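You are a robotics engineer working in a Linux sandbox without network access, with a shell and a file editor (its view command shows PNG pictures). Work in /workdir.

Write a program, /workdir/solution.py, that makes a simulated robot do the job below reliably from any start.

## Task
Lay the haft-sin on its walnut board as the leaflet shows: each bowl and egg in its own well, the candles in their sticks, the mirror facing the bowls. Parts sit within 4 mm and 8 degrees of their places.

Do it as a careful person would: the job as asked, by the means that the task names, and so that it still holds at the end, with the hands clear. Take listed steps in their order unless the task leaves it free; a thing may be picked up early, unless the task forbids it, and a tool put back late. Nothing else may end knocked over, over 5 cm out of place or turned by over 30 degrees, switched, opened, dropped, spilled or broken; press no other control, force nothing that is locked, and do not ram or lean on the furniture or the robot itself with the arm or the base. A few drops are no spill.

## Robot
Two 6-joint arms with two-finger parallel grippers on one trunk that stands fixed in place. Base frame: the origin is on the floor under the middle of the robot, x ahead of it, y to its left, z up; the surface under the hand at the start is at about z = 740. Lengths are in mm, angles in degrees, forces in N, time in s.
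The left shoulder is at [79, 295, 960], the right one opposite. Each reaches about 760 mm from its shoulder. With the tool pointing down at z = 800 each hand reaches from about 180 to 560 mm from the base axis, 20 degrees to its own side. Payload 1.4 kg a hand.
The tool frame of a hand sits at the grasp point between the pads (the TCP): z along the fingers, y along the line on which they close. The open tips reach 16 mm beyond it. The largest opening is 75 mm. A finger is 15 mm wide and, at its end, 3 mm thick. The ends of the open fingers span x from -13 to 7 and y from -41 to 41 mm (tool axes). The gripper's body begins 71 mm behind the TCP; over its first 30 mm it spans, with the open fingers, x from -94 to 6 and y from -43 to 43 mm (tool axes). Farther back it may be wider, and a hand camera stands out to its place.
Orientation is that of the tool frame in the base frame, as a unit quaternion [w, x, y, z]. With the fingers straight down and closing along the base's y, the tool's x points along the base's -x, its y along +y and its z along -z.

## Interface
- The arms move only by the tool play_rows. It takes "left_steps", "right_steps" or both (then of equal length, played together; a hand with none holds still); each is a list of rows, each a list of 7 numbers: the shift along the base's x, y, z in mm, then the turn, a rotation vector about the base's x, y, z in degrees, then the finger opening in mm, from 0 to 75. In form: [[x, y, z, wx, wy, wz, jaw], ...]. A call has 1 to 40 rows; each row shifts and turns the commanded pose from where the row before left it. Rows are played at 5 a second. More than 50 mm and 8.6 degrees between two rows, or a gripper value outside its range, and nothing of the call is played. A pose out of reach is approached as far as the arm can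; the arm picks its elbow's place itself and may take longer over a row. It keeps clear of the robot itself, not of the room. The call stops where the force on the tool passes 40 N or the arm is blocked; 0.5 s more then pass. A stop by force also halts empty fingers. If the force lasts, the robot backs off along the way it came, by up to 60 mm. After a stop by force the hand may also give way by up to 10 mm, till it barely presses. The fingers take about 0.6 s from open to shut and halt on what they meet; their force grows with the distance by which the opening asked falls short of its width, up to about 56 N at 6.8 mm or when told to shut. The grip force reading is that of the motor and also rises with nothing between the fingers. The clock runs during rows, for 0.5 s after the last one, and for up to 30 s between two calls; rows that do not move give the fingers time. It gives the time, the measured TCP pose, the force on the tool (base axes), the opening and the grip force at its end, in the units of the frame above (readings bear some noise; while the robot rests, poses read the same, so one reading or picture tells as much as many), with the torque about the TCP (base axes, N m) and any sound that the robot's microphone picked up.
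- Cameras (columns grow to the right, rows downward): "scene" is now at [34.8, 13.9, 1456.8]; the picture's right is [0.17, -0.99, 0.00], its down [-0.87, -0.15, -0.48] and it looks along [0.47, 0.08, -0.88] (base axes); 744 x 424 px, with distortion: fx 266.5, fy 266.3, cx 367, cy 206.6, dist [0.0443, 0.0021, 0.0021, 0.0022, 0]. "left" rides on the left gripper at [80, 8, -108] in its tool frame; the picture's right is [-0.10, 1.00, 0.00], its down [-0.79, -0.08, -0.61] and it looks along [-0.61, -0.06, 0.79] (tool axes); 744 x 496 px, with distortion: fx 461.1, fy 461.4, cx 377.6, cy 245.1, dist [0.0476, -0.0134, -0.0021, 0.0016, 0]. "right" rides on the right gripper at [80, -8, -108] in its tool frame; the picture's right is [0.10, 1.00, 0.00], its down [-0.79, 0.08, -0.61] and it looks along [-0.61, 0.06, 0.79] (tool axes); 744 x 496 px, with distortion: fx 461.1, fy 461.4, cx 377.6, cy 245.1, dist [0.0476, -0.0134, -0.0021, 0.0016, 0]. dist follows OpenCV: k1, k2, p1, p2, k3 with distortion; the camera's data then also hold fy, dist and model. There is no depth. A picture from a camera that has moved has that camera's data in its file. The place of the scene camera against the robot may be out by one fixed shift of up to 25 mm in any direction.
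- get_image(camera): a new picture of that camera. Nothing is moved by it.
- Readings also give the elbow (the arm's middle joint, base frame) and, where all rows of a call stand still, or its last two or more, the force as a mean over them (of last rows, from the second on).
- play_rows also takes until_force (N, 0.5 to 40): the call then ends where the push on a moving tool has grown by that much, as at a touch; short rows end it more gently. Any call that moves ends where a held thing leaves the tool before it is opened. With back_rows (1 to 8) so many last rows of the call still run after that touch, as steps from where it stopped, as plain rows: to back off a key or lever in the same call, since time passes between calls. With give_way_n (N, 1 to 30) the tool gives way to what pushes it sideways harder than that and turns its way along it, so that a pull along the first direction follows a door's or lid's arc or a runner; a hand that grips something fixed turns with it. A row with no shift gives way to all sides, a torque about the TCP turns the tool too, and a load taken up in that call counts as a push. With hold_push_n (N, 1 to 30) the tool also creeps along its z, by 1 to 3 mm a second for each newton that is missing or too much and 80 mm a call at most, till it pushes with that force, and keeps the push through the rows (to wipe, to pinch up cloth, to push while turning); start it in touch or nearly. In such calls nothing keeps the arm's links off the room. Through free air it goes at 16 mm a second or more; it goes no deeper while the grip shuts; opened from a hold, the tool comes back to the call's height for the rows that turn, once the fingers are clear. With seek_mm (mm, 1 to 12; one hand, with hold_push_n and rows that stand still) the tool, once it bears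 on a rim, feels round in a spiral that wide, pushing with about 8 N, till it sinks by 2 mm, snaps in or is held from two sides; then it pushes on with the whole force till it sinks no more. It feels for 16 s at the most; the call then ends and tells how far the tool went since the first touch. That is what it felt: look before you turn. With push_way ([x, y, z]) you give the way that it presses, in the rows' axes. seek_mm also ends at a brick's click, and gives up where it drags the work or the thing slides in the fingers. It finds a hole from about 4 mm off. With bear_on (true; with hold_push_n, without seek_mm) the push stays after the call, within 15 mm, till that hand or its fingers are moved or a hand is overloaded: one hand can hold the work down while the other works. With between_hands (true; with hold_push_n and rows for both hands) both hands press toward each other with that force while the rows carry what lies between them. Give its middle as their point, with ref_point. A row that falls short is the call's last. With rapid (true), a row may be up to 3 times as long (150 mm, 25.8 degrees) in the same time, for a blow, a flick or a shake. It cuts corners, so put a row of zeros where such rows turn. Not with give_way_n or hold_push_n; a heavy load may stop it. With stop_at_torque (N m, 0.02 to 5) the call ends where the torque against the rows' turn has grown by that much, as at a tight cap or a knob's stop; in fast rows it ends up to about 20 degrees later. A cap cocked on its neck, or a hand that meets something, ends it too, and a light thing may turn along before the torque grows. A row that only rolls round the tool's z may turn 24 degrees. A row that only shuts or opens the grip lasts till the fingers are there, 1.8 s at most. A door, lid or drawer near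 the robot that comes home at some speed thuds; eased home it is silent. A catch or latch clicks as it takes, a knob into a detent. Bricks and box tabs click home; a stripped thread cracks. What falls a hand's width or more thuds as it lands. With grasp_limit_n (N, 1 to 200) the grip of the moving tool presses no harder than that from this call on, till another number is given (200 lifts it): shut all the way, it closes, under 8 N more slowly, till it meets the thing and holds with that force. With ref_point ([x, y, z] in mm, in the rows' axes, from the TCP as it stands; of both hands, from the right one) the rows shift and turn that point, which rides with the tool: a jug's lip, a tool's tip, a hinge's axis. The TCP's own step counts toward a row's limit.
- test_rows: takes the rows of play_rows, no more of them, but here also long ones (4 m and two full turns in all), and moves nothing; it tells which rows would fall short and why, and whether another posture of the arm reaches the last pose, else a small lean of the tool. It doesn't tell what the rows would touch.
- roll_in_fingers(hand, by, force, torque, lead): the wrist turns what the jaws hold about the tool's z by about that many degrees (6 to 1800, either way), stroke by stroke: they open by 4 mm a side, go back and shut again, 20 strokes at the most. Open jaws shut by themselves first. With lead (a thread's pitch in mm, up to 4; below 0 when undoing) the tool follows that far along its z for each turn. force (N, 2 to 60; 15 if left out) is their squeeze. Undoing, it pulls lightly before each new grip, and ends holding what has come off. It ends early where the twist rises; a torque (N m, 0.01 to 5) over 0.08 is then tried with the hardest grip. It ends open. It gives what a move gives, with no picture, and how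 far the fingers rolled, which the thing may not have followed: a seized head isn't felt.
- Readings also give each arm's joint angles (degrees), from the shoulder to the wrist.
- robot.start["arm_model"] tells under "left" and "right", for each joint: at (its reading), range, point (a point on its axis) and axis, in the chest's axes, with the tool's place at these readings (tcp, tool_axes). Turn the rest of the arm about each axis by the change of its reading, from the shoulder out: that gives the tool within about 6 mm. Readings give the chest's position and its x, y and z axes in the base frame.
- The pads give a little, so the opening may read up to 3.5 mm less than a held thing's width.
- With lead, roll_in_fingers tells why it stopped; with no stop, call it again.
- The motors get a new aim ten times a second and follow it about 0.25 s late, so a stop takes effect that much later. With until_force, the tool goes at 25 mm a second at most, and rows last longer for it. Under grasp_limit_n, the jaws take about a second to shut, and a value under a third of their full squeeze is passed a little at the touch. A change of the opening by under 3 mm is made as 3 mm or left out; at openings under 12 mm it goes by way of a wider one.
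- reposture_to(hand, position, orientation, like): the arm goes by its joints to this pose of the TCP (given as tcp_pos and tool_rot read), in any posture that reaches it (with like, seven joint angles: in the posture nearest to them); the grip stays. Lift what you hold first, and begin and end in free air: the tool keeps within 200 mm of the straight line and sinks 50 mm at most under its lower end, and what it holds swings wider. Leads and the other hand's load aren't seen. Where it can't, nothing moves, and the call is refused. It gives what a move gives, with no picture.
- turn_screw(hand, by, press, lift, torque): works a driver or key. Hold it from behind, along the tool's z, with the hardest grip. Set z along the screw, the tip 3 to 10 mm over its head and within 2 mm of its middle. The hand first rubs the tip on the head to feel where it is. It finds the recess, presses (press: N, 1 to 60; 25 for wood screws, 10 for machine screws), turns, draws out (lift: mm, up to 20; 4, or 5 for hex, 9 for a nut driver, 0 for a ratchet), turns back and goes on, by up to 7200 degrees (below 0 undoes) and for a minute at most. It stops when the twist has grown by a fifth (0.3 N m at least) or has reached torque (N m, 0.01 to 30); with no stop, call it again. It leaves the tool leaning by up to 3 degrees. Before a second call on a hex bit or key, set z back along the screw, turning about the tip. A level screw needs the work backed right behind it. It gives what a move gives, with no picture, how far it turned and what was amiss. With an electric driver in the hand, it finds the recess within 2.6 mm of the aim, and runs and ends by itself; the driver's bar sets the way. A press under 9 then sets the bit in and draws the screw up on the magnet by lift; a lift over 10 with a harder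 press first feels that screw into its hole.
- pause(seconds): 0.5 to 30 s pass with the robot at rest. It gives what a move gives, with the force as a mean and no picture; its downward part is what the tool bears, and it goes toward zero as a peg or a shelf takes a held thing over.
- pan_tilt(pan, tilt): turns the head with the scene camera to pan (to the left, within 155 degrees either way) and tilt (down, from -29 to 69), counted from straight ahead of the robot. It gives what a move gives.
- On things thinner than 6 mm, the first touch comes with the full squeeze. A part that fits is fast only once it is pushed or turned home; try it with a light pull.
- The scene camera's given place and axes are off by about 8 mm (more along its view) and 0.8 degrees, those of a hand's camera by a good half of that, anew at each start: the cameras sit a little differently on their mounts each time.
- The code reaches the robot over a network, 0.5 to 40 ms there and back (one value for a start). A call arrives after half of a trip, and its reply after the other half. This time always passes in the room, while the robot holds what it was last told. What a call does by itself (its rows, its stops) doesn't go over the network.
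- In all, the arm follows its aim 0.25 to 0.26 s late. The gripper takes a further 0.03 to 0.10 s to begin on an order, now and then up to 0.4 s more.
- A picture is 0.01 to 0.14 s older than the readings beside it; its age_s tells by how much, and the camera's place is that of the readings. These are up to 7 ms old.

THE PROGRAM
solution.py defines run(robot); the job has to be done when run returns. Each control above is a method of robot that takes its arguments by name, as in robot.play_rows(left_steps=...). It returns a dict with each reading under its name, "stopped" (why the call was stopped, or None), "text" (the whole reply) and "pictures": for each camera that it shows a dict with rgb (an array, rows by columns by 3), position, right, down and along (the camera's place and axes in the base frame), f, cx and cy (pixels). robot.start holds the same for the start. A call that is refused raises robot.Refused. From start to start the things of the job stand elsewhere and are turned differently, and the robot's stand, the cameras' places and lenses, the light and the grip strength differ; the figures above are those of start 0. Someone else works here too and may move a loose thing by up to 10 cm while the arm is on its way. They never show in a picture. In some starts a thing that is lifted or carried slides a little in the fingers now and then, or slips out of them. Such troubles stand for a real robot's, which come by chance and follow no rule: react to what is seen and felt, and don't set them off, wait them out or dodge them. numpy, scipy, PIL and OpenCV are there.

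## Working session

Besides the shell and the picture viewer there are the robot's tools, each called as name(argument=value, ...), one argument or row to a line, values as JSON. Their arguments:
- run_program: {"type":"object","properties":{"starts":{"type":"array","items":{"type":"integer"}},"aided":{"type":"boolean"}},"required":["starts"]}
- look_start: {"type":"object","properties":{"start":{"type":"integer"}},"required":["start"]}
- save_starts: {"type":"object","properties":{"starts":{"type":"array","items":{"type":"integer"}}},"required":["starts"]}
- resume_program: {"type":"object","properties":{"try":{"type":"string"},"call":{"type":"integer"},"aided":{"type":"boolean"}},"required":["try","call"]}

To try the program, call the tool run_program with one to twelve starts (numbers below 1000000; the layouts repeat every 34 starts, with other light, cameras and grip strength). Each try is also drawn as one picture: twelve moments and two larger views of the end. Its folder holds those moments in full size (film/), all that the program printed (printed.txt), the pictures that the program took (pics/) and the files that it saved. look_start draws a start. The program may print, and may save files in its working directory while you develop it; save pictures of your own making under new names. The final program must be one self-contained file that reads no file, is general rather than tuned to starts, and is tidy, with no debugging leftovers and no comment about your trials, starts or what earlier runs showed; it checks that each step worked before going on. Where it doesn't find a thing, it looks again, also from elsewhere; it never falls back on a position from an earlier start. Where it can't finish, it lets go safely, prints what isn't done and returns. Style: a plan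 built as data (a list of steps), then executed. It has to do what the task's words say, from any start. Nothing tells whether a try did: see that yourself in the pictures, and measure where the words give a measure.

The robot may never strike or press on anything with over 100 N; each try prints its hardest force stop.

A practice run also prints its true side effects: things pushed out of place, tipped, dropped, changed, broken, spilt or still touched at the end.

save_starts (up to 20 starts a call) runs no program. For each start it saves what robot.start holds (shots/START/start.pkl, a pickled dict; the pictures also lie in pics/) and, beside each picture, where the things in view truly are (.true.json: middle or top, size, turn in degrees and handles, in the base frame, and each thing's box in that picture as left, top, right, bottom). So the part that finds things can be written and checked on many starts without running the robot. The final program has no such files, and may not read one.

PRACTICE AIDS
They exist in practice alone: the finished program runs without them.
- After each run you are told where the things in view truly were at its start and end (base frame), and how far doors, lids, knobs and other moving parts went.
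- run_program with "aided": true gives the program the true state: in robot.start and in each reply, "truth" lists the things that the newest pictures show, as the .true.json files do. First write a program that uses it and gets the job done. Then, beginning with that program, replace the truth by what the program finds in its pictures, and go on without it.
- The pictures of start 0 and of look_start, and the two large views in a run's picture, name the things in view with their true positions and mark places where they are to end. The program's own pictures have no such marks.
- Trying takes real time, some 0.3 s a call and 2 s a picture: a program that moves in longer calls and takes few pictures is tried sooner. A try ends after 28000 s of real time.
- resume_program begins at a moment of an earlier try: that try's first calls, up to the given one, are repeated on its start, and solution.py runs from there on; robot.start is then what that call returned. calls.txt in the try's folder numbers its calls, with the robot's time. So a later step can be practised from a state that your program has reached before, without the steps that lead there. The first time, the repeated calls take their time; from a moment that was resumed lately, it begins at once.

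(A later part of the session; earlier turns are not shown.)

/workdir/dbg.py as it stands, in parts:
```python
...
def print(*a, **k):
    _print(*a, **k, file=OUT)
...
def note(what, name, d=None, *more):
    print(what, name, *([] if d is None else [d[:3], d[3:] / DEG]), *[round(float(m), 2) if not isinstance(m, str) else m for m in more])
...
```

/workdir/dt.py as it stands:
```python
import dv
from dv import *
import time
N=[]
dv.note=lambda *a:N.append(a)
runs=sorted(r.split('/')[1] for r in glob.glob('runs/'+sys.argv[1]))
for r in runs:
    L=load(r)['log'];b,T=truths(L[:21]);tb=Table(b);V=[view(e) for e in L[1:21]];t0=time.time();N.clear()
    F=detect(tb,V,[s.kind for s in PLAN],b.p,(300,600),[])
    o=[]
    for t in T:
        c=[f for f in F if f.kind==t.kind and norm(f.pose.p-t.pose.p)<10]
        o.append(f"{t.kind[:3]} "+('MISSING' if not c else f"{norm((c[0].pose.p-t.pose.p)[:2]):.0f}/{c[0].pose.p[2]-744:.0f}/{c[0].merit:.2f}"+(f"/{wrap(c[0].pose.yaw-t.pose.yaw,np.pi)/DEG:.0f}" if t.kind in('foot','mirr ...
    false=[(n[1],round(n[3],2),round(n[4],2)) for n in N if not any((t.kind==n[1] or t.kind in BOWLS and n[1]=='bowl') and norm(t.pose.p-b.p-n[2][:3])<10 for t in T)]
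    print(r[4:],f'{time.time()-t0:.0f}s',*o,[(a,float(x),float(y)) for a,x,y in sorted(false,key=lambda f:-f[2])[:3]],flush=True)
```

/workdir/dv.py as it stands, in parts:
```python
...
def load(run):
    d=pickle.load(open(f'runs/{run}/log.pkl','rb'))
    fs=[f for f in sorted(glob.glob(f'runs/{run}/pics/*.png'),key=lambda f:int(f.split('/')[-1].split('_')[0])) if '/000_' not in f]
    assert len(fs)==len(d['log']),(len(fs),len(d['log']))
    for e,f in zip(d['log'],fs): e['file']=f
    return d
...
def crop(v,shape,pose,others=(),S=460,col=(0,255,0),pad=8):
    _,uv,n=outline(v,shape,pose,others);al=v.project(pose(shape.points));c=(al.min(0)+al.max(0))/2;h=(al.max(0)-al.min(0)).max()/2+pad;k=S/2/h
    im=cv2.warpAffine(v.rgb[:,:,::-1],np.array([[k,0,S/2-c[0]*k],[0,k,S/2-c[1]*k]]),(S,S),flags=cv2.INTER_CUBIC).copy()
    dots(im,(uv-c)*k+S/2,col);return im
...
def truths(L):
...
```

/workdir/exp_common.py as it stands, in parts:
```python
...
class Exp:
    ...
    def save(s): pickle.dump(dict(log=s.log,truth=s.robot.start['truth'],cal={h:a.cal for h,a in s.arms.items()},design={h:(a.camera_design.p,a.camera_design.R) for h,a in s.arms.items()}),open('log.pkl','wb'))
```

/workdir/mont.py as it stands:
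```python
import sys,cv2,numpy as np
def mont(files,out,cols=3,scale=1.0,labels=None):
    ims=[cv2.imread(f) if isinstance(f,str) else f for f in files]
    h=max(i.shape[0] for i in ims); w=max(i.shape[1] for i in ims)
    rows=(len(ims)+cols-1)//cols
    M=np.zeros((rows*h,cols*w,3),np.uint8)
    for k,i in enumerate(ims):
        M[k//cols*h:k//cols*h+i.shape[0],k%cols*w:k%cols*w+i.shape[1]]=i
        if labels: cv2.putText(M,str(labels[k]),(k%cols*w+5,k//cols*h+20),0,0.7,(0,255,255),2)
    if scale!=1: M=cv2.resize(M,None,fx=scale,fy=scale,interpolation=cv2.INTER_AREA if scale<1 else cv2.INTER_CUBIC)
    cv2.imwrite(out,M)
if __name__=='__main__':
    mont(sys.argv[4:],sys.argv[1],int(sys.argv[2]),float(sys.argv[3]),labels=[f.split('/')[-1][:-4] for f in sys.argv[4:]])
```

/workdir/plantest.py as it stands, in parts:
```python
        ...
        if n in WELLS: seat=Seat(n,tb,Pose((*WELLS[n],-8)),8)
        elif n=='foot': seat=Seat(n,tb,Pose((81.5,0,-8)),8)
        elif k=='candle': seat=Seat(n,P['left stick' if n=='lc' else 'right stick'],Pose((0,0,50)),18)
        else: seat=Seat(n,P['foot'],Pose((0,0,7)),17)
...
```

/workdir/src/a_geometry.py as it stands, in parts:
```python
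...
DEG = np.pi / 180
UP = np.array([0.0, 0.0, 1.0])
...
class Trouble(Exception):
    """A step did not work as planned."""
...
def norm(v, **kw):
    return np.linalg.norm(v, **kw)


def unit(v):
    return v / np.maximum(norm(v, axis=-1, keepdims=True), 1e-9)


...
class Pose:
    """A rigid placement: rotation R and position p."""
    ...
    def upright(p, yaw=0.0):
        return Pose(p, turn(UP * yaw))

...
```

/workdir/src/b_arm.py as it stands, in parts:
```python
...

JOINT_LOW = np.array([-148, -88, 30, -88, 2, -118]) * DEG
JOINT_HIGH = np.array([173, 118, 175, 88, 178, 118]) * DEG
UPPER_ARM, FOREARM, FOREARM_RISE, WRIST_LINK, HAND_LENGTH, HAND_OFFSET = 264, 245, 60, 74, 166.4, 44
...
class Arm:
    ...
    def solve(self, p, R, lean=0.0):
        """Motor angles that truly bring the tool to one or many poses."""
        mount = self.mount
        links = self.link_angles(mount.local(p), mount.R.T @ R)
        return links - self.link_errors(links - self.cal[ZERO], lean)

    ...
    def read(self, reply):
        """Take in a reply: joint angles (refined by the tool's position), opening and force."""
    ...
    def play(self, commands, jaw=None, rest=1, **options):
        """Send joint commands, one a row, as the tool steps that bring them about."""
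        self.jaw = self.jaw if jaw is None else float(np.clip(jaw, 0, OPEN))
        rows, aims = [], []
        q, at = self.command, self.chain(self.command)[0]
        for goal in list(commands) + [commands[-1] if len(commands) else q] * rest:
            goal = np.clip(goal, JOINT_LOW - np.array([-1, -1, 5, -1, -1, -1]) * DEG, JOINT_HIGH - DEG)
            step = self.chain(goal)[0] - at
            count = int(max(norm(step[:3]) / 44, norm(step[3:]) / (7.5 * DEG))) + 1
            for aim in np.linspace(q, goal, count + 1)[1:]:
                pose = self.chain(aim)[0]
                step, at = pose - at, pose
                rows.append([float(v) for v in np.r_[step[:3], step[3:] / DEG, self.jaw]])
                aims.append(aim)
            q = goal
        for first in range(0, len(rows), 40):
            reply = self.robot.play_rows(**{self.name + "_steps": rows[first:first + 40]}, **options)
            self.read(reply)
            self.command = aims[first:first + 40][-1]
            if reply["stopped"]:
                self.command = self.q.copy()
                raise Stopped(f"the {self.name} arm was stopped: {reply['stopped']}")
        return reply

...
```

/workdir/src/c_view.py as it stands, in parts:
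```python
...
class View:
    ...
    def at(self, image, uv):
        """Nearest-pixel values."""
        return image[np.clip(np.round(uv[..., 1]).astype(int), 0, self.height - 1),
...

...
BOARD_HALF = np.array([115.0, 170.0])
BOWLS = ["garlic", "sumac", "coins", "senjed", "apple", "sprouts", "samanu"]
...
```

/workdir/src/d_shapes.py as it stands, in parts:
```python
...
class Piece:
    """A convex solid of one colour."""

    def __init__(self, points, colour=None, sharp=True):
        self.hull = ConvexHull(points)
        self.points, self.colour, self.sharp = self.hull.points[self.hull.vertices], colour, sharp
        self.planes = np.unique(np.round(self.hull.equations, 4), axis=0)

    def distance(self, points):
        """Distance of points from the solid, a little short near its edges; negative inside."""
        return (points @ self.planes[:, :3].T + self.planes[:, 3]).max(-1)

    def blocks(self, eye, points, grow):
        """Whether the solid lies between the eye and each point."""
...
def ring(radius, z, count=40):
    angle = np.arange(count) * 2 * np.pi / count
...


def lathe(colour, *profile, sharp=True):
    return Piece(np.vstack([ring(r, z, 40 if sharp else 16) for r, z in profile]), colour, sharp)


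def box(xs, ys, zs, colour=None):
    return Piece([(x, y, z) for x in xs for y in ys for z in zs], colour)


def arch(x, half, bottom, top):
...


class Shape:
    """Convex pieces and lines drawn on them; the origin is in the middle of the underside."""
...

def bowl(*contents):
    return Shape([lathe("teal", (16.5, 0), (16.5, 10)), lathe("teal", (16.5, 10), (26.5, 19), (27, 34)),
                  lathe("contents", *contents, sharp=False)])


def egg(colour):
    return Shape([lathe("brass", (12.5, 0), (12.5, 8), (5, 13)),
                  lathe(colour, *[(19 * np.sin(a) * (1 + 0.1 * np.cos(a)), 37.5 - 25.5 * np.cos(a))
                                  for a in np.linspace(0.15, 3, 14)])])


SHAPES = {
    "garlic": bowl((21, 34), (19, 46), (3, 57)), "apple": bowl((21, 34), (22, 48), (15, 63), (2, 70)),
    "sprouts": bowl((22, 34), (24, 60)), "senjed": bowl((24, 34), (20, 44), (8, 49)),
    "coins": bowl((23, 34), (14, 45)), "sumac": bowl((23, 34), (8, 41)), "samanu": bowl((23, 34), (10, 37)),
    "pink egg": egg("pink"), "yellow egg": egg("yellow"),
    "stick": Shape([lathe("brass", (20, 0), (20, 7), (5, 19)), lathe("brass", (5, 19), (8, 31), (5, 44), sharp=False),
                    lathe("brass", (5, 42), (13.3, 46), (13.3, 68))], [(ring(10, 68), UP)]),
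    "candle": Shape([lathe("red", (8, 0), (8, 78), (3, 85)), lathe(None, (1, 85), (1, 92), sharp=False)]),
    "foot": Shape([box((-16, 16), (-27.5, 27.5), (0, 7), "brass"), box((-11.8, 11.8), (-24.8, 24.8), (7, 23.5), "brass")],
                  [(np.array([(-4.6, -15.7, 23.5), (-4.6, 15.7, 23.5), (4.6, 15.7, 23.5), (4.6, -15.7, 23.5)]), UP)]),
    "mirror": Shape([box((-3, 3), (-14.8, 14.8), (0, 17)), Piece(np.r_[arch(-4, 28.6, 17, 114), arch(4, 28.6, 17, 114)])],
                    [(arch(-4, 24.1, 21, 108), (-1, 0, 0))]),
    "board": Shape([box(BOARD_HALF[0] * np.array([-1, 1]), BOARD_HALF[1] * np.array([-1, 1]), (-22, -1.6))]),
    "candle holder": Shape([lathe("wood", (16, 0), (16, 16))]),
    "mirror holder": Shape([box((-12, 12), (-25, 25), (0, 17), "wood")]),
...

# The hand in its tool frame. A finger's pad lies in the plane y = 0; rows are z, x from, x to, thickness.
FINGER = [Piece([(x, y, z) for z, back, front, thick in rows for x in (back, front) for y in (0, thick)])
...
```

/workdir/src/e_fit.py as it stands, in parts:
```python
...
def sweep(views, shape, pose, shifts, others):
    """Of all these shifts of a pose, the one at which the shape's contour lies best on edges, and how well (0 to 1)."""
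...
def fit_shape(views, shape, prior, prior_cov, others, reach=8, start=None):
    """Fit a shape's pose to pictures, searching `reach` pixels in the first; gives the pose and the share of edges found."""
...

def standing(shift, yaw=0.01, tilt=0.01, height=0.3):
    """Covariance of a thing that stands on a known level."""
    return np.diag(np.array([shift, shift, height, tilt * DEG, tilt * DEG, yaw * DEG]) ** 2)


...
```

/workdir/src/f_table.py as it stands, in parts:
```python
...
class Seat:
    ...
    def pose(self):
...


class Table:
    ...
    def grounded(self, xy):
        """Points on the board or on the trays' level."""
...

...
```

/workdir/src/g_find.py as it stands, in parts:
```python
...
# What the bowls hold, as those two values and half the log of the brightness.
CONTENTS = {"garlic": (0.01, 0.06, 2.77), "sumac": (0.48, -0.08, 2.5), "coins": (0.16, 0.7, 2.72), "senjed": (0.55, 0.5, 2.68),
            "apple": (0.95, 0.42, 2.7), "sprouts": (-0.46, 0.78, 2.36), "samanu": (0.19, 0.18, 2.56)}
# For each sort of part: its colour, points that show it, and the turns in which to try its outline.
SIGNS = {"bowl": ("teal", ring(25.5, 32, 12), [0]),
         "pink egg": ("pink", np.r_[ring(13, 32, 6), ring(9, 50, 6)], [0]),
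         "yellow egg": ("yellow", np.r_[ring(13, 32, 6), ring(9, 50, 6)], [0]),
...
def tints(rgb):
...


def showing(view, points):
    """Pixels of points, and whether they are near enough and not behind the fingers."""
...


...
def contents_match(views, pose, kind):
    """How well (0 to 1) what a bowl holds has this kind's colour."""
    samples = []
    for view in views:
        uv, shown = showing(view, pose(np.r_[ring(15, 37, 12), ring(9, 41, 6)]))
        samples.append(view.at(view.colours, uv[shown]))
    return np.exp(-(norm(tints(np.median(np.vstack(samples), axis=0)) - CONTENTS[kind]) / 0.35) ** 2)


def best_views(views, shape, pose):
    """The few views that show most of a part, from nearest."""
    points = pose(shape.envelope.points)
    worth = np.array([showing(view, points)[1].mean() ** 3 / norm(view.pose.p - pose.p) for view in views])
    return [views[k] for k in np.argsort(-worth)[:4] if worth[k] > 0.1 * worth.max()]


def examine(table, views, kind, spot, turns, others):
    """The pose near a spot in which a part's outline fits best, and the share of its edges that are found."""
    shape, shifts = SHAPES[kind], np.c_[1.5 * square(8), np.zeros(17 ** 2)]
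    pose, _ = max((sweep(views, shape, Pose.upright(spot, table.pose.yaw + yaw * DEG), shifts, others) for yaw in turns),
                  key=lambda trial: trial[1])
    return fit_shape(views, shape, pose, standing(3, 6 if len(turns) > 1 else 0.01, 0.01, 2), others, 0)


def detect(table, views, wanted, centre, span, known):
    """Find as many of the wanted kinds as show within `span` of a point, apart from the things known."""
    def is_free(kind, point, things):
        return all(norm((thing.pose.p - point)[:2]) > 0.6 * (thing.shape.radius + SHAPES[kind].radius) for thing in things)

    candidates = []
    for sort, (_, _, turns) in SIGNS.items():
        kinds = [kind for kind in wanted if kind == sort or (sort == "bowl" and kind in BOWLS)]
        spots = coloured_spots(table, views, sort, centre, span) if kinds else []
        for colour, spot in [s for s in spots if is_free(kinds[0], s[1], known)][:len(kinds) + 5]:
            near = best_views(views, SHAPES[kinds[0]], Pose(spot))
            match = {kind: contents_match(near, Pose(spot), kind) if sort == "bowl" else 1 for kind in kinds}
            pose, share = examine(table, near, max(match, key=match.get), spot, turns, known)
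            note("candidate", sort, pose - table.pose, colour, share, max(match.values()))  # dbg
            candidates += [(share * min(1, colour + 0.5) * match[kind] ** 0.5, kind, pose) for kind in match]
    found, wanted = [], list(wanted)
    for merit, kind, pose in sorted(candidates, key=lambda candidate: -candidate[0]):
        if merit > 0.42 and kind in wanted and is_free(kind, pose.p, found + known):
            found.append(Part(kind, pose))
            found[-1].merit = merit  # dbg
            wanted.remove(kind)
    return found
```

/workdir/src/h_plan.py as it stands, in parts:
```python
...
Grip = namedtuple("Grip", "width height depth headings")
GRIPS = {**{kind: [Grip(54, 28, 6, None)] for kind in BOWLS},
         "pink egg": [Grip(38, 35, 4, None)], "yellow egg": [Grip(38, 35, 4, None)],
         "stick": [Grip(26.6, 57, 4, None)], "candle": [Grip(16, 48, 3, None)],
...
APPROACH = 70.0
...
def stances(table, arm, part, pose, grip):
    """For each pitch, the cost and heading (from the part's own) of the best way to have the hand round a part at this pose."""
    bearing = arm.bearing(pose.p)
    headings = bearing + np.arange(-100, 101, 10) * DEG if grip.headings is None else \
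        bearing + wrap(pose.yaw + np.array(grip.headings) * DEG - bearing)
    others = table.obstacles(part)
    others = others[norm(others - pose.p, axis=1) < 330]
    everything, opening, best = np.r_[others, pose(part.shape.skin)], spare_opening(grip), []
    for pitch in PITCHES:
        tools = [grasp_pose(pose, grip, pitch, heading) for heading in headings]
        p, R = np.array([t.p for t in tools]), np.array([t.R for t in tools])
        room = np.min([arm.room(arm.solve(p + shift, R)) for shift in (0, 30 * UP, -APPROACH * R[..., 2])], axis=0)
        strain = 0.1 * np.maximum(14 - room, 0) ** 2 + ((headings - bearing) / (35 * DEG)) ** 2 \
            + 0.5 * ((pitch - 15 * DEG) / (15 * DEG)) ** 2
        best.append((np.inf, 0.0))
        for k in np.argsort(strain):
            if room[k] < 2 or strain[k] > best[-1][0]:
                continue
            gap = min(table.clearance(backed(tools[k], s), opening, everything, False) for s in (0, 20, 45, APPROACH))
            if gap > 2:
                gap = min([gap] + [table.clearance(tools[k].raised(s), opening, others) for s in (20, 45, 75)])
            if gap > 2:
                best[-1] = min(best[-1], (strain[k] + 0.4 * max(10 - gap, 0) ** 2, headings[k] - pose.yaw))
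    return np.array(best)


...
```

```bash
cd /workdir && export OMP_NUM_THREADS=1 && cat > t.py <<'E'
from dv import *
from collections import Counter
C=Counter();S={}
for r in ('016_start33','016_start0','016_start5'):
    L=load(r)['log']
    for e in L: C[(e['tag'] if e['tag'].split()[0] in('aim',) else e['tag'].split()[0],e['tracked'])]+=1
    for l in open(f'runs/{r}/log.txt'):
        if l.startswith(('hold','gripped','refit','seated?')):
            w=l.split(' [')[0];S.setdefault(w,[]).append(float(l.split()[-1]))
print(sorted(C.items()))
for k in sorted(S): print(k,len(S[k]),np.round(np.percentile(S[k],[0,25,50,100]),2))
E
python3 t.py
```

```text
[(('aim apple', True), 7), (('aim candle', False), 17), (('aim candle', True), 40), (('aim coins', True), 9), (('aim foot', False), 2), (('aim foot', True), 37), (('aim garlic', True), 6), (('aim mirror', False), 3), (('aim mirror', True), 17), (('aim pink egg', False), 3), (('aim pink egg', True), 7), (('aim samanu', True), 6), (('aim senjed', True), 11), (('aim sprouts', True), 7), (('aim stick', True), 15), (('aim sumac', True), 7), (('aim yellow egg', True), 32), (('confirm', False), 4), (('confirm', True), 38), (('look_at', False), 5), (('look_at', True), 87), (('pick', False), 74), (('pick', True), 32), (('place', False), 4), (('place', True), 77), (('run', False), 3)]
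gripped apple 3 [0.62 0.67 0.72 0.85]
gripped candle 6 [0.8  0.82 0.86 1.  ]
gripped coins 3 [0.69 0.7  0.72 0.74]
gripped foot 5 [0.72 0.82 0.82 0.9 ]
gripped garlic 3 [0.7  0.7  0.71 0.77]
gripped mirror 3 [0.44 0.45 0.46 0.53]
gripped pink egg 3 [0.55 0.56 0.56 0.7 ]
gripped samanu 3 [0.75 0.76 0.76 0.89]
gripped senjed 3 [0.65 0.67 0.69 0.7 ]
gripped sprouts 3 [0.75 0.76 0.76 0.77]
gripped stick 6 [0.55 0.64 0.68 0.7 ]
gripped sumac 3 [0.72 0.74 0.77 0.79]
gripped yellow egg 4 [0.66 0.68 0.69 0.75]
hold apple 10 [0.62 0.68 0.7  0.76]
hold candle 90 [0.12 0.46 0.87 1.  ]
hold coins 13 [0.71 0.74 0.78 0.84]
hold foot 50 [0.72 0.82 0.88 0.95]
hold garlic 9 [0.74 0.8  0.84 0.86]
hold mirror 34 [0.3  0.42 0.56 0.68]
hold pink egg 13 [0.69 0.79 0.81 0.93]
hold samanu 9 [0.68 0.78 0.81 0.89]
hold senjed 15 [0.75 0.78 0.83 0.96]
hold sprouts 11 [0.44 0.62 0.67 0.79]
hold stick 21 [0.64 0.66 0.69 0.85]
hold sumac 10 [0.78 0.78 0.82 0.91]
hold yellow egg 44 [0.67 0.82 0.84 0.91]
refit apple 3 [0.72 0.76 0.79 0.8 ]
refit candle 8 [0.23 0.7  0.96 0.99]
refit coins 4 [0.62 0.75 0.84 0.9 ]
refit foot 5 [0.83 0.9  0.9  0.96]
refit garlic 3 [0.63 0.68 0.74 0.91]
refit mirror 5 [0.18 0.39 0.59 0.63]
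refit pink egg 6 [0.19 0.32 0.69 0.77]
refit samanu 3 [0.68 0.7  0.72 0.88]
refit senjed 3 [0.62 0.74 0.85 0.91]
refit sprouts 3 [0.68 0.7  0.72 0.87]
refit stick 6 [0.52 0.65 0.69 0.7 ]
refit sumac 3 [0.67 0.78 0.88 0.95]
refit yellow egg 6 [0.13 0.35 0.72 0.81]
seated? apple 3 [0.81 0.81 0.81 0.83]
seated? candle 4 [0.95 0.95 0.96 1.  ]
seated? coins 3 [0.88 0.89 0.9  0.91]
seated? foot 6 [0.33 0.54 0.82 0.99]
seated? garlic 3 [0.91 0.93 0.95 0.98]
seated? mirror 5 [0.25 0.28 0.31 0.7 ]
seated? pink egg 2 [0.52 0.58 0.64 0.76]
seated? samanu 3 [0.82 0.89 0.96 0.97]
seated? senjed 3 [0.93 0.94 0.94 0.95]
seated? sprouts 3 [0.87 0.88 0.89 0.94]
seated? stick 6 [0.77 0.84 0.86 0.89]
seated? sumac 3 [0.9  0.92 0.95 0.95]
seated? yellow egg 2 [0.81 0.83 0.84 0.88]
```

```bash
cd /workdir && cp -r src src_bak1 && python3 - <<'E'
import re
p='src/d_shapes.py';s=open(p).read()
s=s.replace('''    """A convex solid of one colour."""

    def __init__(self, points, colour=None, sharp=True):
        self.hull = ConvexHull(points)
        self.points, self.colour, self.sharp = self.hull.points[self.hull.vertices], colour, sharp''','''    """A convex solid; `sharp` if its outline is known well enough to be fitted to pictures."""

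    def __init__(self, points, sharp=True):
        self.hull = ConvexHull(points)
        self.points, self.sharp = self.hull.points[self.hull.vertices], sharp''')
s=s.replace('''def lathe(colour, *profile, sharp=True):
    return Piece(np.vstack([ring(r, z, 40 if sharp else 16) for r, z in profile]), colour, sharp)''','''def lathe(*profile, sharp=True):
    return Piece(np.vstack([ring(r, z, 40 if sharp else 16) for r, z in profile]), sharp)''')
s=s.replace('''def box(xs, ys, zs, colour=None):
    return Piece([(x, y, z) for x in xs for y in ys for z in zs], colour)''','''def box(xs, ys, zs):
    return Piece([(x, y, z) for x in xs for y in ys for z in zs])''')
a=s.index('def bowl(');b=s.index('# The hand in its tool frame')
s=s[:a]+'''def bowl(*contents):
    return Shape([lathe((16.5, 0), (16.5, 8)), lathe((16.5, 8), (26.9, 19), (27, 34.2)), lathe(*contents, sharp=False)],
                 [(ring(25, 34.2), UP)])


EGG = Shape([lathe((12.5, 0), (12.5, 8.6), (5, 13.6)),
             lathe(*[(19.5 * np.sin(a) * (1 + 0.1 * np.cos(a)), 39.4 - 25.6 * np.cos(a)) for a in np.linspace(0.15, 3, 14)])])
SHAPES = {
    "garlic": bowl((21, 34), (19, 46), (3, 57)), "apple": bowl((21, 34), (22, 48), (15, 63), (2, 70)),
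    "sprouts": bowl((22, 34), (24, 60)), "senjed": bowl((24, 34), (20, 44), (8, 49)),
    "coins": bowl((23, 34), (21, 40), (12, 45)), "sumac": bowl((23, 34), (8, 41)), "samanu": bowl((23, 34), (10, 37)),
    "pink egg": EGG, "yellow egg": EGG,
    "stick": Shape([lathe((20, 0), (20, 7), (5, 19)), lathe((5, 19), (8, 31), (5, 44), sharp=False),
                    lathe((5, 42), (13.3, 46), (13.3, 68))], [(ring(10, 68), UP)]),
    "candle": Shape([lathe((8, 0), (8, 78), (3, 85)), lathe((1, 85), (1, 92), sharp=False)]),
    "foot": Shape([box((-16, 16), (-27.5, 27.5), (0, 7)), box((-11.8, 11.8), (-24.8, 24.8), (7, 23.5))],
                  [(np.array([(-4.6, -15.7, 23.5), (-4.6, 15.7, 23.5), (4.6, 15.7, 23.5), (4.6, -15.7, 23.5)]), UP)]),
    "mirror": Shape([box((-3, 3), (-14.8, 14.8), (0, 17)), Piece(np.r_[arch(-4, 28.6, 17, 114), arch(4, 28.6, 17, 114)])],
                    [(arch(-4, 24.1, 21, 108), (-1, 0, 0))]),
    "board": Shape([box(BOARD_HALF[0] * np.array([-1, 1]), BOARD_HALF[1] * np.array([-1, 1]), (-22, -1.6))]),
    "candle holder": Shape([lathe((16, 0), (16, 16))]),
    "mirror holder": Shape([box((-12, 12), (-25, 25), (0, 17))]),
}

'''+s[b:]
open(p,'w').write(s)
p='src/g_find.py';s=open(p).read()
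s=s.replace('''    """The few views that show most of a part, from nearest."""
    points = pose(shape.envelope.points)
    worth = np.array([showing(view, points)[1].mean() ** 3 / norm(view.pose.p - pose.p) for view in views])''','''    """The few views that show most of a part, from near and from above."""
    points = pose(shape.envelope.points)
    worth = np.array([showing(view, points)[1].mean() ** 3 * unit(view.pose.p - pose.p)[2] ** 3 / norm(view.pose.p - pose.p)
                      for view in views])''')
s=s.replace("np.r_[ring(13, 32, 6), ring(9, 50, 6)]","np.r_[ring(13, 34, 6), ring(9, 52, 6)]")
open(p,'w').write(s)
E
export OMP_NUM_THREADS=1; (python3 dt.py '017_start3*' > /tmp/a.txt; python3 dt.py '017_start4[01]' >> /tmp/a.txt) & python3 dt.py '017_start4[2-7]' > /tmp/b.txt; wait; cat /tmp/a.txt /tmp/b.txt
```

```text
start35 13s gar 1/0/0.95 sum 1/1/0.84 coi 1/2/0.70 sen 1/-2/0.44 app 1/1/0.84 spr 1/-1/0.72 sam 1/2/0.80 pin 1/-1/0.76 sti 1/1/0.82 can 1/-0/0.80 yel 1/-1/0.70 sti 0/1/0.81 can 1/-0/0.78 foo 0/0/0.94/1 mir 1/-0/0.80/-0 [('foot', 0.53, 0.52), ('pink egg', 0.38, 0.44), ('stick', 0.22, 0.41)]
start36 11s gar 2/-0/0.65 sum 2/2/0.66 coi 1/2/0.70 sen 3/1/0.59 app 1/2/0.79 spr 4/-0/0.52 sam 1/2/0.59 pin 2/-2/0.77 sti 1/0/0.75 can 1/-0/0.79 yel 2/-1/0.79 sti 2/0/0.81 can 3/0/0.79 foo 2/0/0.80/-0 mir 3/0/0.81/-1 [('yellow egg', 0.2, 0.42), ('foot', 0.32, 0.41), ('pink egg', 0.37, 0.38)]
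start37 11s gar 2/-1/0.75 sum 1/2/0.79 coi 1/2/0.80 sen 0/0/0.79 app 1/1/0.82 spr 1/2/0.70 sam 1/2/0.75 pin 1/-2/0.73 sti 1/1/0.78 can 1/-0/0.76 yel 1/-1/0.67 sti 1/1/0.80 can 1/0/0.76 foo 1/0/0.82/1 mir 2/0/0.79/0 [('yellow egg', 0.2, 0.45), ('pink egg', 0.42, 0.41), ('foot', 0.48, 0.39)]
start38 11s gar 1/2/0.79 sum 1/1/0.69 coi 1/2/0.71 sen 1/2/0.76 app 1/2/0.75 spr 1/2/0.61 sam 1/1/0.58 pin 1/-1/0.69 sti 0/0/0.76 can 0/-0/0.77 yel 1/-1/0.74 sti 1/1/0.75 can 0/-0/0.79 foo 1/0/0.86/-1 mir 1/0/0.82/-1 [('foot', 0.47, 0.44), ('pink egg', 0.44, 0.39), ('stick', 0.51, 0.36)]
start40 12s gar 0/1/0.76 sum 1/1/0.81 coi 1/2/0.75 sen 0/1/0.79 app 1/2/0.76 spr 1/2/0.69 sam 1/1/0.75 pin 1/-2/0.71 sti 1/1/0.72 can 1/-0/0.82 yel 1/-1/0.71 sti 1/1/0.74 can 2/-0/0.77 foo 1/0/0.86/-1 mir 2/0/0.78/-0 [('foot', 0.63, 0.66), ('pink egg', 0.48, 0.49), ('yellow egg', 0.24, 0.46)]
start41 12s gar 1/1/0.76 sum 2/1/0.77 coi 0/2/0.77 sen 1/0/0.74 app 0/1/0.70 spr 2/1/0.68 sam 0/1/0.72 pin 2/-1/0.76 sti 1/1/0.75 can 1/-0/0.76 yel 1/-1/0.73 sti 2/1/0.82 can 2/-0/0.74 foo 2/-0/0.91/0 mir 1/-0/0.79/0 [('pink egg', 0.67, 0.4), ('bowl', 0.33, 0.37), ('yellow egg', 0.21, 0.35)]
start42 12s gar 2/1/0.84 sum 3/1/0.81 coi 3/2/0.75 sen 2/-0/0.74 app 2/2/0.80 spr 3/1/0.67 sam 2/0/0.64 pin 0/0/0.78 sti 1/0/0.82 can 1/-1/0.78 yel 0/0/0.84 sti 1/0/0.83 can 1/0/0.81 foo 2/0/0.86/0 mir 1/-0/0.80/-0 [('foot', 0.48, 0.52), ('pink egg', 0.44, 0.44), ('foot', 0.73, 0.4)]
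start43 12s gar 0/1/0.73 sum 1/-1/0.58 coi 1/2/0.59 sen 0/-1/0.70 app 1/2/0.70 spr 1/1/0.49 sam 0/-0/0.52 pin 2/-3/0.78 sti 0/1/0.75 can 0/-0/0.77 yel 1/-1/0.74 sti 0/1/0.78 can 0/0/0.80 foo 0/1/0.84/-0 mir 0/0/0.81/-0 [('foot', 0.38, 0.48), ('yellow egg', 0.21, 0.35), ('pink egg', 0.57, 0.33)]
start44 11s gar 1/1/0.81 sum 1/1/0.76 coi 1/2/0.69 sen 2/-0/0.67 app 1/2/0.85 spr 2/0/0.62 sam 1/1/0.66 pin 2/-2/0.78 sti 2/0/0.86 can 2/-0/0.80 yel 2/-1/0.77 sti 3/1/0.82 can 3/0/0.83 foo 2/0/0.88/-1 mir 2/0/0.80/-1 [('yellow egg', 0.24, 0.48), ('pink egg', 0.49, 0.46), ('foot', 0.25, 0.44)]
start45 12s gar 1/-2/0.80 sum 1/2/0.82 coi 0/2/0.73 sen 2/-0/0.61 app 1/2/0.82 spr 1/2/0.73 sam 0/2/0.74 pin 2/-1/0.75 sti 1/1/0.80 can 1/-0/0.82 yel 1/-0/0.75 sti 2/1/0.78 can 2/0/0.77 foo 2/1/0.86/-0 mir 2/0/0.79/-0 [('foot', 0.36, 0.46), ('pink egg', 0.55, 0.45), ('bowl', 0.31, 0.38)]
start46 12s gar 1/1/0.82 sum 0/1/0.76 coi 0/2/0.69 sen 1/0/0.70 app 0/2/0.72 spr 0/1/0.61 sam 0/1/0.72 pin 2/-1/0.77 sti 1/0/0.80 can 1/-0/0.82 yel 1/-1/0.76 sti 1/1/0.82 can 1/0/0.77 foo 1/0/0.86/-0 mir 2/0/0.79/-1 [('foot', 0.54, 0.47), ('yellow egg', 0.23, 0.44), ('pink egg', 0.44, 0.43)]
start47 11s gar 1/1/0.83 sum 1/2/0.81 coi 0/2/0.81 sen 3/-0/0.84 app 1/2/0.79 spr 1/1/0.70 sam 1/1/0.78 pin 3/-1/0.74 sti 2/1/0.77 can 2/-0/0.75 yel 1/-1/0.74 sti 3/1/0.82 can 4/0/0.80 foo 2/1/0.88/0 mir 3/1/0.81/-0 [('pink egg', 0.66, 0.44), ('yellow egg', 0.22, 0.44), ('foot', 0.75, 0.36)]
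```

```bash
cd /workdir && export OMP_NUM_THREADS=1 && cat > t.py <<'E'
from dv import *
F=[];ims=[]
for r in sorted(glob.glob('runs/017_*')):
    L=load(r[5:])['log'];b,T=truths(L[:21]);V=[view(e) for e in L[1:21]];f=[]
    for k in BOWLS:
        t=[t for t in T if t.kind==k][0];near=best_views(V,SHAPES['garlic'],t.pose);s=[]
        for v in near:
            uv,sh=showing(v,t.pose(np.r_[ring(15, 37, 12), ring(9, 41, 6)]));s.append(v.at(v.colours,uv[sh]))
        f.append(tints(np.median(np.vstack(s),axis=0)))
        if r[-2:] in('35','37','43','38'): ims.append(crop(near[0],t.shape,t.pose,S=200))
    F.append(f)
F=np.array(F);np.save('/tmp/F.npy',F)
for i,k in enumerate(BOWLS): print(k,F[:,i].mean(0),F[:,i].std(0),(F[:,i]-F.mean(1)).std(0),np.abs(F[:,i]-F[:,i].mean(0)).max(0))
C=F.mean(0)
for f in F:
    D=norm(f[:,None]-C[None],axis=-1)**2
    sw=[(D[i,j]+D[j,i]-D[i,i]-D[j,j],BOWLS[i],BOWLS[j]) for i in range(7) for j in range(i)]
    print(np.sqrt(np.diag(D)),[(round(float(a),3),b,c) for a,b,c in sorted(sw)[:2]])
mont(ims,'v/m.png',7)
E
python3 t.py
```

```text
garlic [0.03 0.08 2.76] [0.03 0.02 0.04] [0.02 0.01 0.02] [0.05 0.04 0.07]
sumac [ 0.48 -0.07  2.49] [0.03 0.02 0.05] [0.01 0.01 0.02] [0.06 0.02 0.1 ]
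coins [0.12 0.61 2.73] [0.05 0.1  0.03] [0.05 0.09 0.03] [0.15 0.19 0.06]
senjed [0.57 0.49 2.66] [0.02 0.04 0.06] [0.01 0.04 0.02] [0.03 0.08 0.11]
apple [0.94 0.36 2.63] [0.03 0.03 0.05] [0.03 0.03 0.02] [0.07 0.06 0.09]
sprouts [-0.48  0.86  2.3 ] [0.03 0.02 0.05] [0.02 0.02 0.02] [0.05 0.05 0.11]
samanu [0.27 0.2  2.54] [0.04 0.03 0.05] [0.03 0.03 0.02] [0.08 0.05 0.11]
[0.05 0.04 0.13 0.06 0.05 0.06 0.04] [(0.25, 'samanu', 'sumac'), (0.267, 'samanu', 'garlic')]
[0.05 0.08 0.25 0.06 0.07 0.05 0.06] [(0.217, 'samanu', 'garlic'), (0.255, 'apple', 'senjed')]
[0.06 0.05 0.02 0.05 0.05 0.03 0.05] [(0.226, 'samanu', 'sumac'), (0.231, 'samanu', 'garlic')]
[0.03 0.02 0.11 0.03 0.01 0.04 0.1 ] [(0.234, 'samanu', 'sumac'), (0.289, 'samanu', 'senjed')]
[0.02 0.04 0.03 0.05 0.04 0.02 0.05] [(0.225, 'samanu', 'garlic'), (0.241, 'samanu', 'sumac')]
[0.06 0.11 0.13 0.07 0.1  0.05 0.12] [(0.236, 'samanu', 'garlic'), (0.243, 'samanu', 'sumac')]
[0.05 0.04 0.05 0.08 0.09 0.05 0.05] [(0.239, 'samanu', 'sumac'), (0.284, 'samanu', 'garlic')]
[0.05 0.07 0.07 0.09 0.07 0.07 0.07] [(0.231, 'samanu', 'sumac'), (0.268, 'samanu', 'garlic')]
[0.04 0.03 0.04 0.06 0.05 0.01 0.08] [(0.196, 'samanu', 'garlic'), (0.253, 'samanu', 'sumac')]
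[0.06 0.02 0.18 0.05 0.02 0.04 0.05] [(0.221, 'samanu', 'garlic'), (0.229, 'samanu', 'sumac')]
[0.07 0.1  0.1  0.14 0.09 0.12 0.08] [(0.231, 'samanu', 'sumac'), (0.234, 'samanu', 'garlic')]
[0.04 0.05 0.03 0.02 0.07 0.06 0.06] [(0.226, 'samanu', 'garlic'), (0.238, 'samanu', 'sumac')]
```

View /workdir/v/m.png

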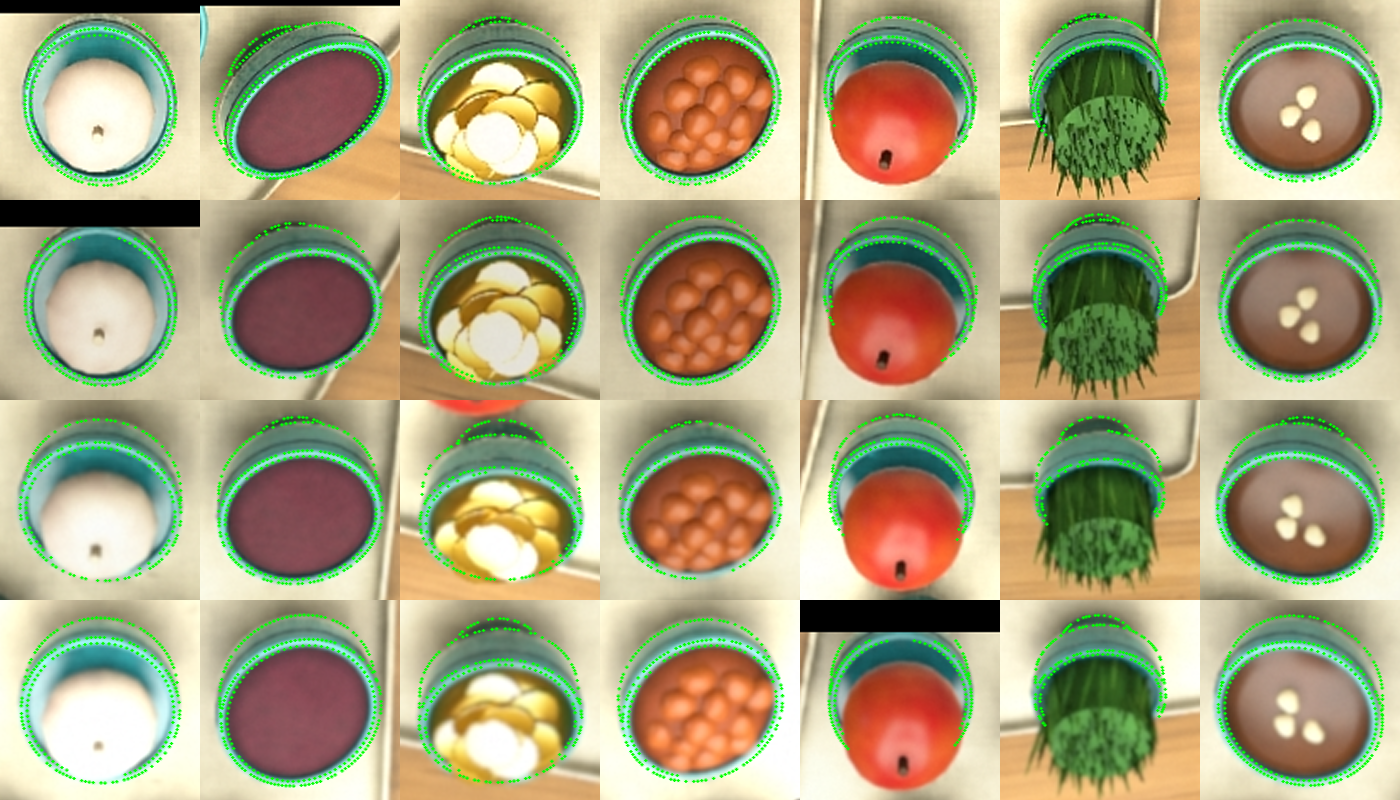

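```bash
cd /workdir && python3 - <<'E'
p='src/b_arm.py';s=open(p).read()
s=s.replace('''JOINT_LOW = np.array([-148, -88, 30, -88, 2, -118]) * DEG
JOINT_HIGH = np.array([173, 118, 175, 88, 178, 118]) * DEG''','''# Joint ranges, cut short where the arm would stretch out straight or swing against the trunk.
JOINT_LOW = np.array([-148, -88, 30, -88, 2, -118]) * DEG
JOINT_HIGH = np.array([70, 118, 175, 88, 178, 118]) * DEG''')
s=s.replace('''            reply = self.robot.play_rows(**{self.name + "_steps": rows[first:first + 40]}, **options)
''','''            try:
                reply = self.robot.play_rows(**{self.name + "_steps": rows[first:first + 40]}, **options)
            except self.robot.Refused as refusal:
                raise Trouble(f"a move was refused: {refusal}")
''')
open(p,'w').write(s)
p='src/h_plan.py';s=open(p).read()
s=s.replace('''        room = np.min([arm.room(arm.solve(p + shift, R)) for shift in (0, 30 * UP, -APPROACH * R[..., 2])], axis=0)
        strain = 0.1 * np.maximum(14 - room, 0) ** 2 + ((headings - bearing) / (35 * DEG)) ** 2 \\
            + 0.5 * ((pitch - 15 * DEG) / (15 * DEG)) ** 2
''','''        angles = np.array([arm.solve(p + shift, R) for shift in (0, 30 * UP, -APPROACH * R[..., 2])])
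        room, elbow = arm.room(angles).min(0), np.nan_to_num(angles[0, :, 2]) / DEG
        strain = 0.1 * np.maximum(14 - room, 0) ** 2 + 0.03 * np.maximum(62 - elbow, 0) ** 2 \\
            + ((headings - bearing) / (35 * DEG)) ** 2 + 0.5 * ((pitch - 15 * DEG) / (15 * DEG)) ** 2
''')
s=s.replace('''"pink egg": [Grip(38, 35, 4, None)], "yellow egg": [Grip(38, 35, 4, None)]''','''"pink egg": [Grip(38.5, 36, 4, None)], "yellow egg": [Grip(38.5, 36, 4, None)]''')
open(p,'w').write(s)
p='src/e_fit.py';s=open(p).read()
s=s.replace('''def standing(shift''','''def best_fit(views, shape, poses, shifts, cov, others):
    """Try all these poses with all these shifts and fit from the most promising; gives what fit_shape gives."""
    trials = sorted((sweep(views, shape, pose, shifts, others) for pose in poses), key=lambda trial: -trial[1])
    return max((fit_shape(views, shape, pose, cov, others, 0) for pose, _ in trials[:3]), key=lambda fit: fit[1])


def lattice(*axes):
    """All shifts that are made of whole steps along these axes, each given as a step and the most steps either way."""
    counts = np.meshgrid(*[np.arange(-most, most + 1) for _, most in axes])
    return sum(count.reshape(-1, 1) * np.asarray(step) for count, (step, _) in zip(counts, axes))


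def standing(shift''')
open(p,'w').write(s)
p='src/g_find.py';s=open(p).read()
s=s.replace('''CONTENTS = {"garlic": (0.01, 0.06, 2.77), "sumac": (0.48, -0.08, 2.5), "coins": (0.16, 0.7, 2.72), "senjed": (0.55, 0.5, 2.68),
            "apple": (0.95, 0.42, 2.7), "sprouts": (-0.46, 0.78, 2.36), "samanu": (0.19, 0.18, 2.56)}''','''CONTENTS = {"garlic": (0.03, 0.08, 2.76), "sumac": (0.48, -0.07, 2.49), "coins": (0.12, 0.61, 2.73),
            "senjed": (0.57, 0.49, 2.66), "apple": (0.94, 0.36, 2.63), "sprouts": (-0.48, 0.86, 2.3), "samanu": (0.27, 0.2, 2.54)}''')
s=s.replace("- CONTENTS[kind]) / 0.35) ** 2)","- CONTENTS[kind]) / 0.5) ** 2)")
a=s.index('def examine(');b=s.index('def detect(')
s=s[:a]+s[b:]
s=s.replace('''            near = best_views(views, SHAPES[kinds[0]], Pose(spot))
            match = {kind: contents_match(near, Pose(spot), kind) if sort == "bowl" else 1 for kind in kinds}
            pose, share = examine(table, near, max(match, key=match.get), spot, turns, known)
            note("candidate", sort, pose - table.pose, colour, share, max(match.values()))  # dbg
            candidates += [(share * min(1, colour + 0.5) * match[kind] ** 0.5, kind, pose) for kind in match]
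''','''            near = best_views(views, SHAPES[kinds[0]], Pose(spot))
            match = {kind: contents_match(near, Pose(spot), kind) if sort == "bowl" else 1 for kind in kinds}
            pose, share = best_fit(near, SHAPES[max(match, key=match.get)],
                                   [Pose.upright(spot, table.pose.yaw + yaw * DEG) for yaw in turns],
                                   level_shifts(12), standing(3, 6 if len(turns) > 1 else 0.01, 0.01, 2), known)
            note("candidate", sort, pose - table.pose, colour, share, max(match.values()))  # dbg
            pose = Pose.upright(table.grounded(pose.p[:2]), pose.yaw)
            candidates += [(share * min(1, colour + 0.5) * match[kind], kind, pose) for kind in match]
''')
s=s.replace("if merit > 0.42 and","if merit > 0.44 and")
open(p,'w').write(s)
p='src/e_fit.py';s=open(p).read()
s=s.replace('''def standing(shift''','''def level_shifts(reach):
    return lattice(((reach / 8, 0, 0), 8), ((0, reach / 8, 0), 8))


def standing(shift''')
open(p,'w').write(s)
E
export OMP_NUM_THREADS=1; sed -i 's/Pose((81.5,0,-8))/Pose((82,0,-8))/; s/Pose((0,0,50)),18/Pose((0,0,53.5)),14.5/g' plantest.py; python3 plantest.py 0 > /tmp/a.txt & python3 plantest.py 1 > /tmp/b.txt; wait; sort -n /tmp/a.txt /tmp/b.txt
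```

```text
0 lef:l30 rig:r20 foo:r35 lc:l40 rc:r20 mir:r45 app:l30 spr:l25 sam:l35 pin:l45 yel:l25 gar:l15 sum:l15 coi:l15 sen:l15 10s
1 lef:l30 rig:r15 foo:r40 lc:l40 rc:r20 mir:r45 app:l30 spr:l25 sam:l30 pin:l45 yel:l25 gar:l15 sum:l15 coi:l15 sen:l15 10s
2 lef:l45 rig:r40 foo:r15>l30(27) lc:r40>l45 rc:r40 mir:r60(38) app:l30 spr:l25 sam:l35 pin:r15>l15 yel:r30 gar:l15 sum:l15 sen:l15 10s
3 lef:l35 rig:r30 foo:r10>l25(26) lc:l50 rc:r30 mir:r50(22) app:l30 spr:l25 sam:l35 pin:l50 yel:l30 gar:l15 sum:l15 coi:l20 sen:l15 11s
4 lef:l45 rig:r35 foo:r10>l30(26) lc:r40>l45 rc:r40 mir:r55(34) app:l30 spr:l40 sam:l30 pin:r15>l30 yel:r35 gar:l15 sum:l15 coi:l25 sen:l15 11s
5 lef:l40 rig:r30 foo:r45(30) lc:l50 rc:r30 mir:r50 app:l30 spr:l25 sam:l30 pin:r15>l30 yel:l30 gar:l15 sum:l15 sen:l15 10s
6 lef:r40 rig:r15 foo:r30(30) lc:r45 rc:r20 mir:r30 app:l25 spr:l25 sam:l35 pin:r30 yel:r30 gar:l15 sum:l15 coi:l15 sen:l20 10s
7 lef:l35 rig:r15 foo:r30 lc:r45 rc:r20 mir:r35 app:l30 spr:l25 sam:l30 pin:r35 yel:r35 gar:l10 sum:l15 coi:l15 sen:l15 10s
8 lef:r25 rig:r15 foo:r10 lc:r30 rc:r20 mir:r15 app:l25 spr:l25 sam:l35 pin:r20 yel:r5 gar:l5 sum:l15 coi:l15 sen:l30 12s
9 lef:l55 rig:r30 foo:r45(29) lc:r55 rc:r35 mir:r50 app:l30 spr:l25 sam:l35 pin:r15>l35 yel:r30 gar:l15 sum:l15 coi:l20 sen:l25 11s
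10 lef:r40 rig:r15 foo:r25 lc:r40 rc:r15 mir:r25 app:l30 spr:l25 sam:l30 pin:r30 yel:r30 gar:l15 sum:l15 coi:l15 sen:l15 10s
11 lef:l40 rig:r15 foo:r25 lc:r45 rc:r20 mir:r30 app:l30 spr:l25 sam:l35 pin:r35 yel:r15 gar:l10 sum:l15 coi:l15 sen:l15 10s
12 lef:l45 rig:r20 foo:r35 lc:r50 rc:r20 mir:r35 app:l30 spr:l25 sam:l35 pin:r35 yel:r35 gar:l15 sum:l15 coi:l15 sen:l15 11s
13 lef:r45 rig:r25 foo:r30(29) lc:r45 rc:r30 mir:r35 app:l30 spr:l40 sam:l15>r30 pin:r35 yel:r30 gar:l15 sum:l15 coi:l25 sen:l40 11s
14 lef:l40 rig:r15 foo:r30 lc:r45 rc:r20 mir:r30 app:l30 spr:l25 sam:l35 pin:r35 yel:r30 gar:l15 sum:l15 coi:l15 sen:l15 10s
15 lef:l30 rig:r20 foo:r45 lc:l40 rc:r20 mir:r45 app:l30 spr:l25 sam:l30 pin:l45 yel:l25 gar:l15 sum:l15 coi:l15 sen:l15 11s
16 lef:l40 rig:r15 foo:r30 lc:r45 rc:r20 mir:r30 app:l30 spr:l25 sam:l30 pin:r35 yel:r30 gar:l15 sum:l15 coi:l15 sen:l15 11s
17 lef:l40 rig:r15 foo:r30 lc:r40 rc:r15 mir:r30 app:l30 spr:l25 sam:l35 pin:r30 yel:r35 gar:l15 sum:l15 coi:l15 sen:l15 11s
18 lef:l30 rig:r30 foo:r10>l15(26) lc:l45 rc:r35 mir:r60(42) app:l25 spr:l25 sam:l35 pin:l40 yel:l20 gar:l15 sum:l15 coi:l20 sen:l15 12s
19 lef:l55 rig:r30 foo:r45 lc:r35>l50 rc:r35 mir:r45 app:l30 spr:l25 sam:l30 pin:r15>l35 yel:r30 gar:l15 sum:l15 coi:l20 sen:l20 11s
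20 lef:r45 rig:r20 foo:r30 lc:r45 rc:r20 mir:r35 app:l30 spr:l25 sam:l35 pin:r35 yel:r30 gar:l15 sum:l15 coi:l20 sen:l25 9s
21 lef:l30 rig:r20 foo:r40 lc:l45 rc:r20 mir:r40 app:l30 spr:l25 sam:l35 pin:l45 yel:l25 gar:l10 sum:l15 coi:l15 sen:l15 10s
22 lef:l30 rig:r15 foo:r35 lc:l40 rc:r20 mir:r35 app:l30 spr:l25 sam:l30 pin:r35 yel:l25 gar:l10 sum:l15 coi:l15 sen:l15 11s
23 lef:l30 rig:r20 foo:r40 lc:l40 rc:r20 mir:r45 app:l30 spr:l25 sam:l30 pin:l45 yel:l25 gar:l15 sum:l15 coi:l15 sen:l15 10s
24 lef:l50 rig:r40 foo:r35>l30(33) lc:r40>l40 rc:r40 mir:NONE(inf) app:l30 spr:l30 sam:l35 pin:r15>l15 yel:r30 gar:l15 sum:l15 coi:l25 sen:l15 12s
25 lef:l35 rig:r25 foo:r30 lc:r45 mir:r30 app:l30 spr:l25 sam:l15 pin:r35 yel:r15 gar:l15 sum:l15 coi:l15 sen:l15 10s
26 lef:l45 rig:r30 foo:r20>l30(29) lc:r35>l40 rc:r35 mir:r60(30) app:l30 spr:l25 sam:l35 pin:r15>l15 yel:r35 gar:l15 sum:l15 sen:l15 11s
27 lef:l25 rig:r15 foo:r25 lc:l35 rc:r20 mir:r30 app:l25 spr:l20 sam:l35 pin:r35 yel:r10 gar:l5 sum:l15 coi:l15 sen:l15 13s
28 lef:r30 rig:r15 foo:r20 lc:r30 rc:r15 mir:r15 app:l30 spr:l25 sam:l35 pin:r20 yel:r-5 gar:l10 sum:l15 coi:l15 sen:l25 12s
29 lef:r30 rig:r15 foo:r15 lc:r35 rc:r20 mir:r20 app:l30 spr:l25 sam:l35 pin:r25 yel:r10 gar:l10 sum:l15 coi:l15 sen:l15 12s
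30 lef:l25 rig:r15 foo:r25 lc:l35 rc:r20 mir:r35 app:l30 spr:l25 sam:l35 pin:l50 yel:r10 gar:l0 sum:l15 coi:l15 sen:l10 12s
31 lef:l45 rig:r15 foo:r30 lc:r45 rc:r20 mir:r30 app:l30 spr:l25 sam:l30 pin:r35 yel:r35 gar:l15 sum:l15 coi:l15 sen:l15 9s
32 lef:r35 rig:r15 foo:r20 lc:r40 rc:r20 mir:r25 app:l30 spr:l25 sam:l30 pin:r30 yel:r35 gar:l15 sum:l15 coi:l15 sen:l15 10s
33 lef:r35 rig:r15 foo:r20 lc:r35 rc:r20 mir:r20 app:l30 spr:l25 sam:l30 pin:r30 yel:r35 gar:l15 sum:l15 coi:l15 sen:l15 10s
```

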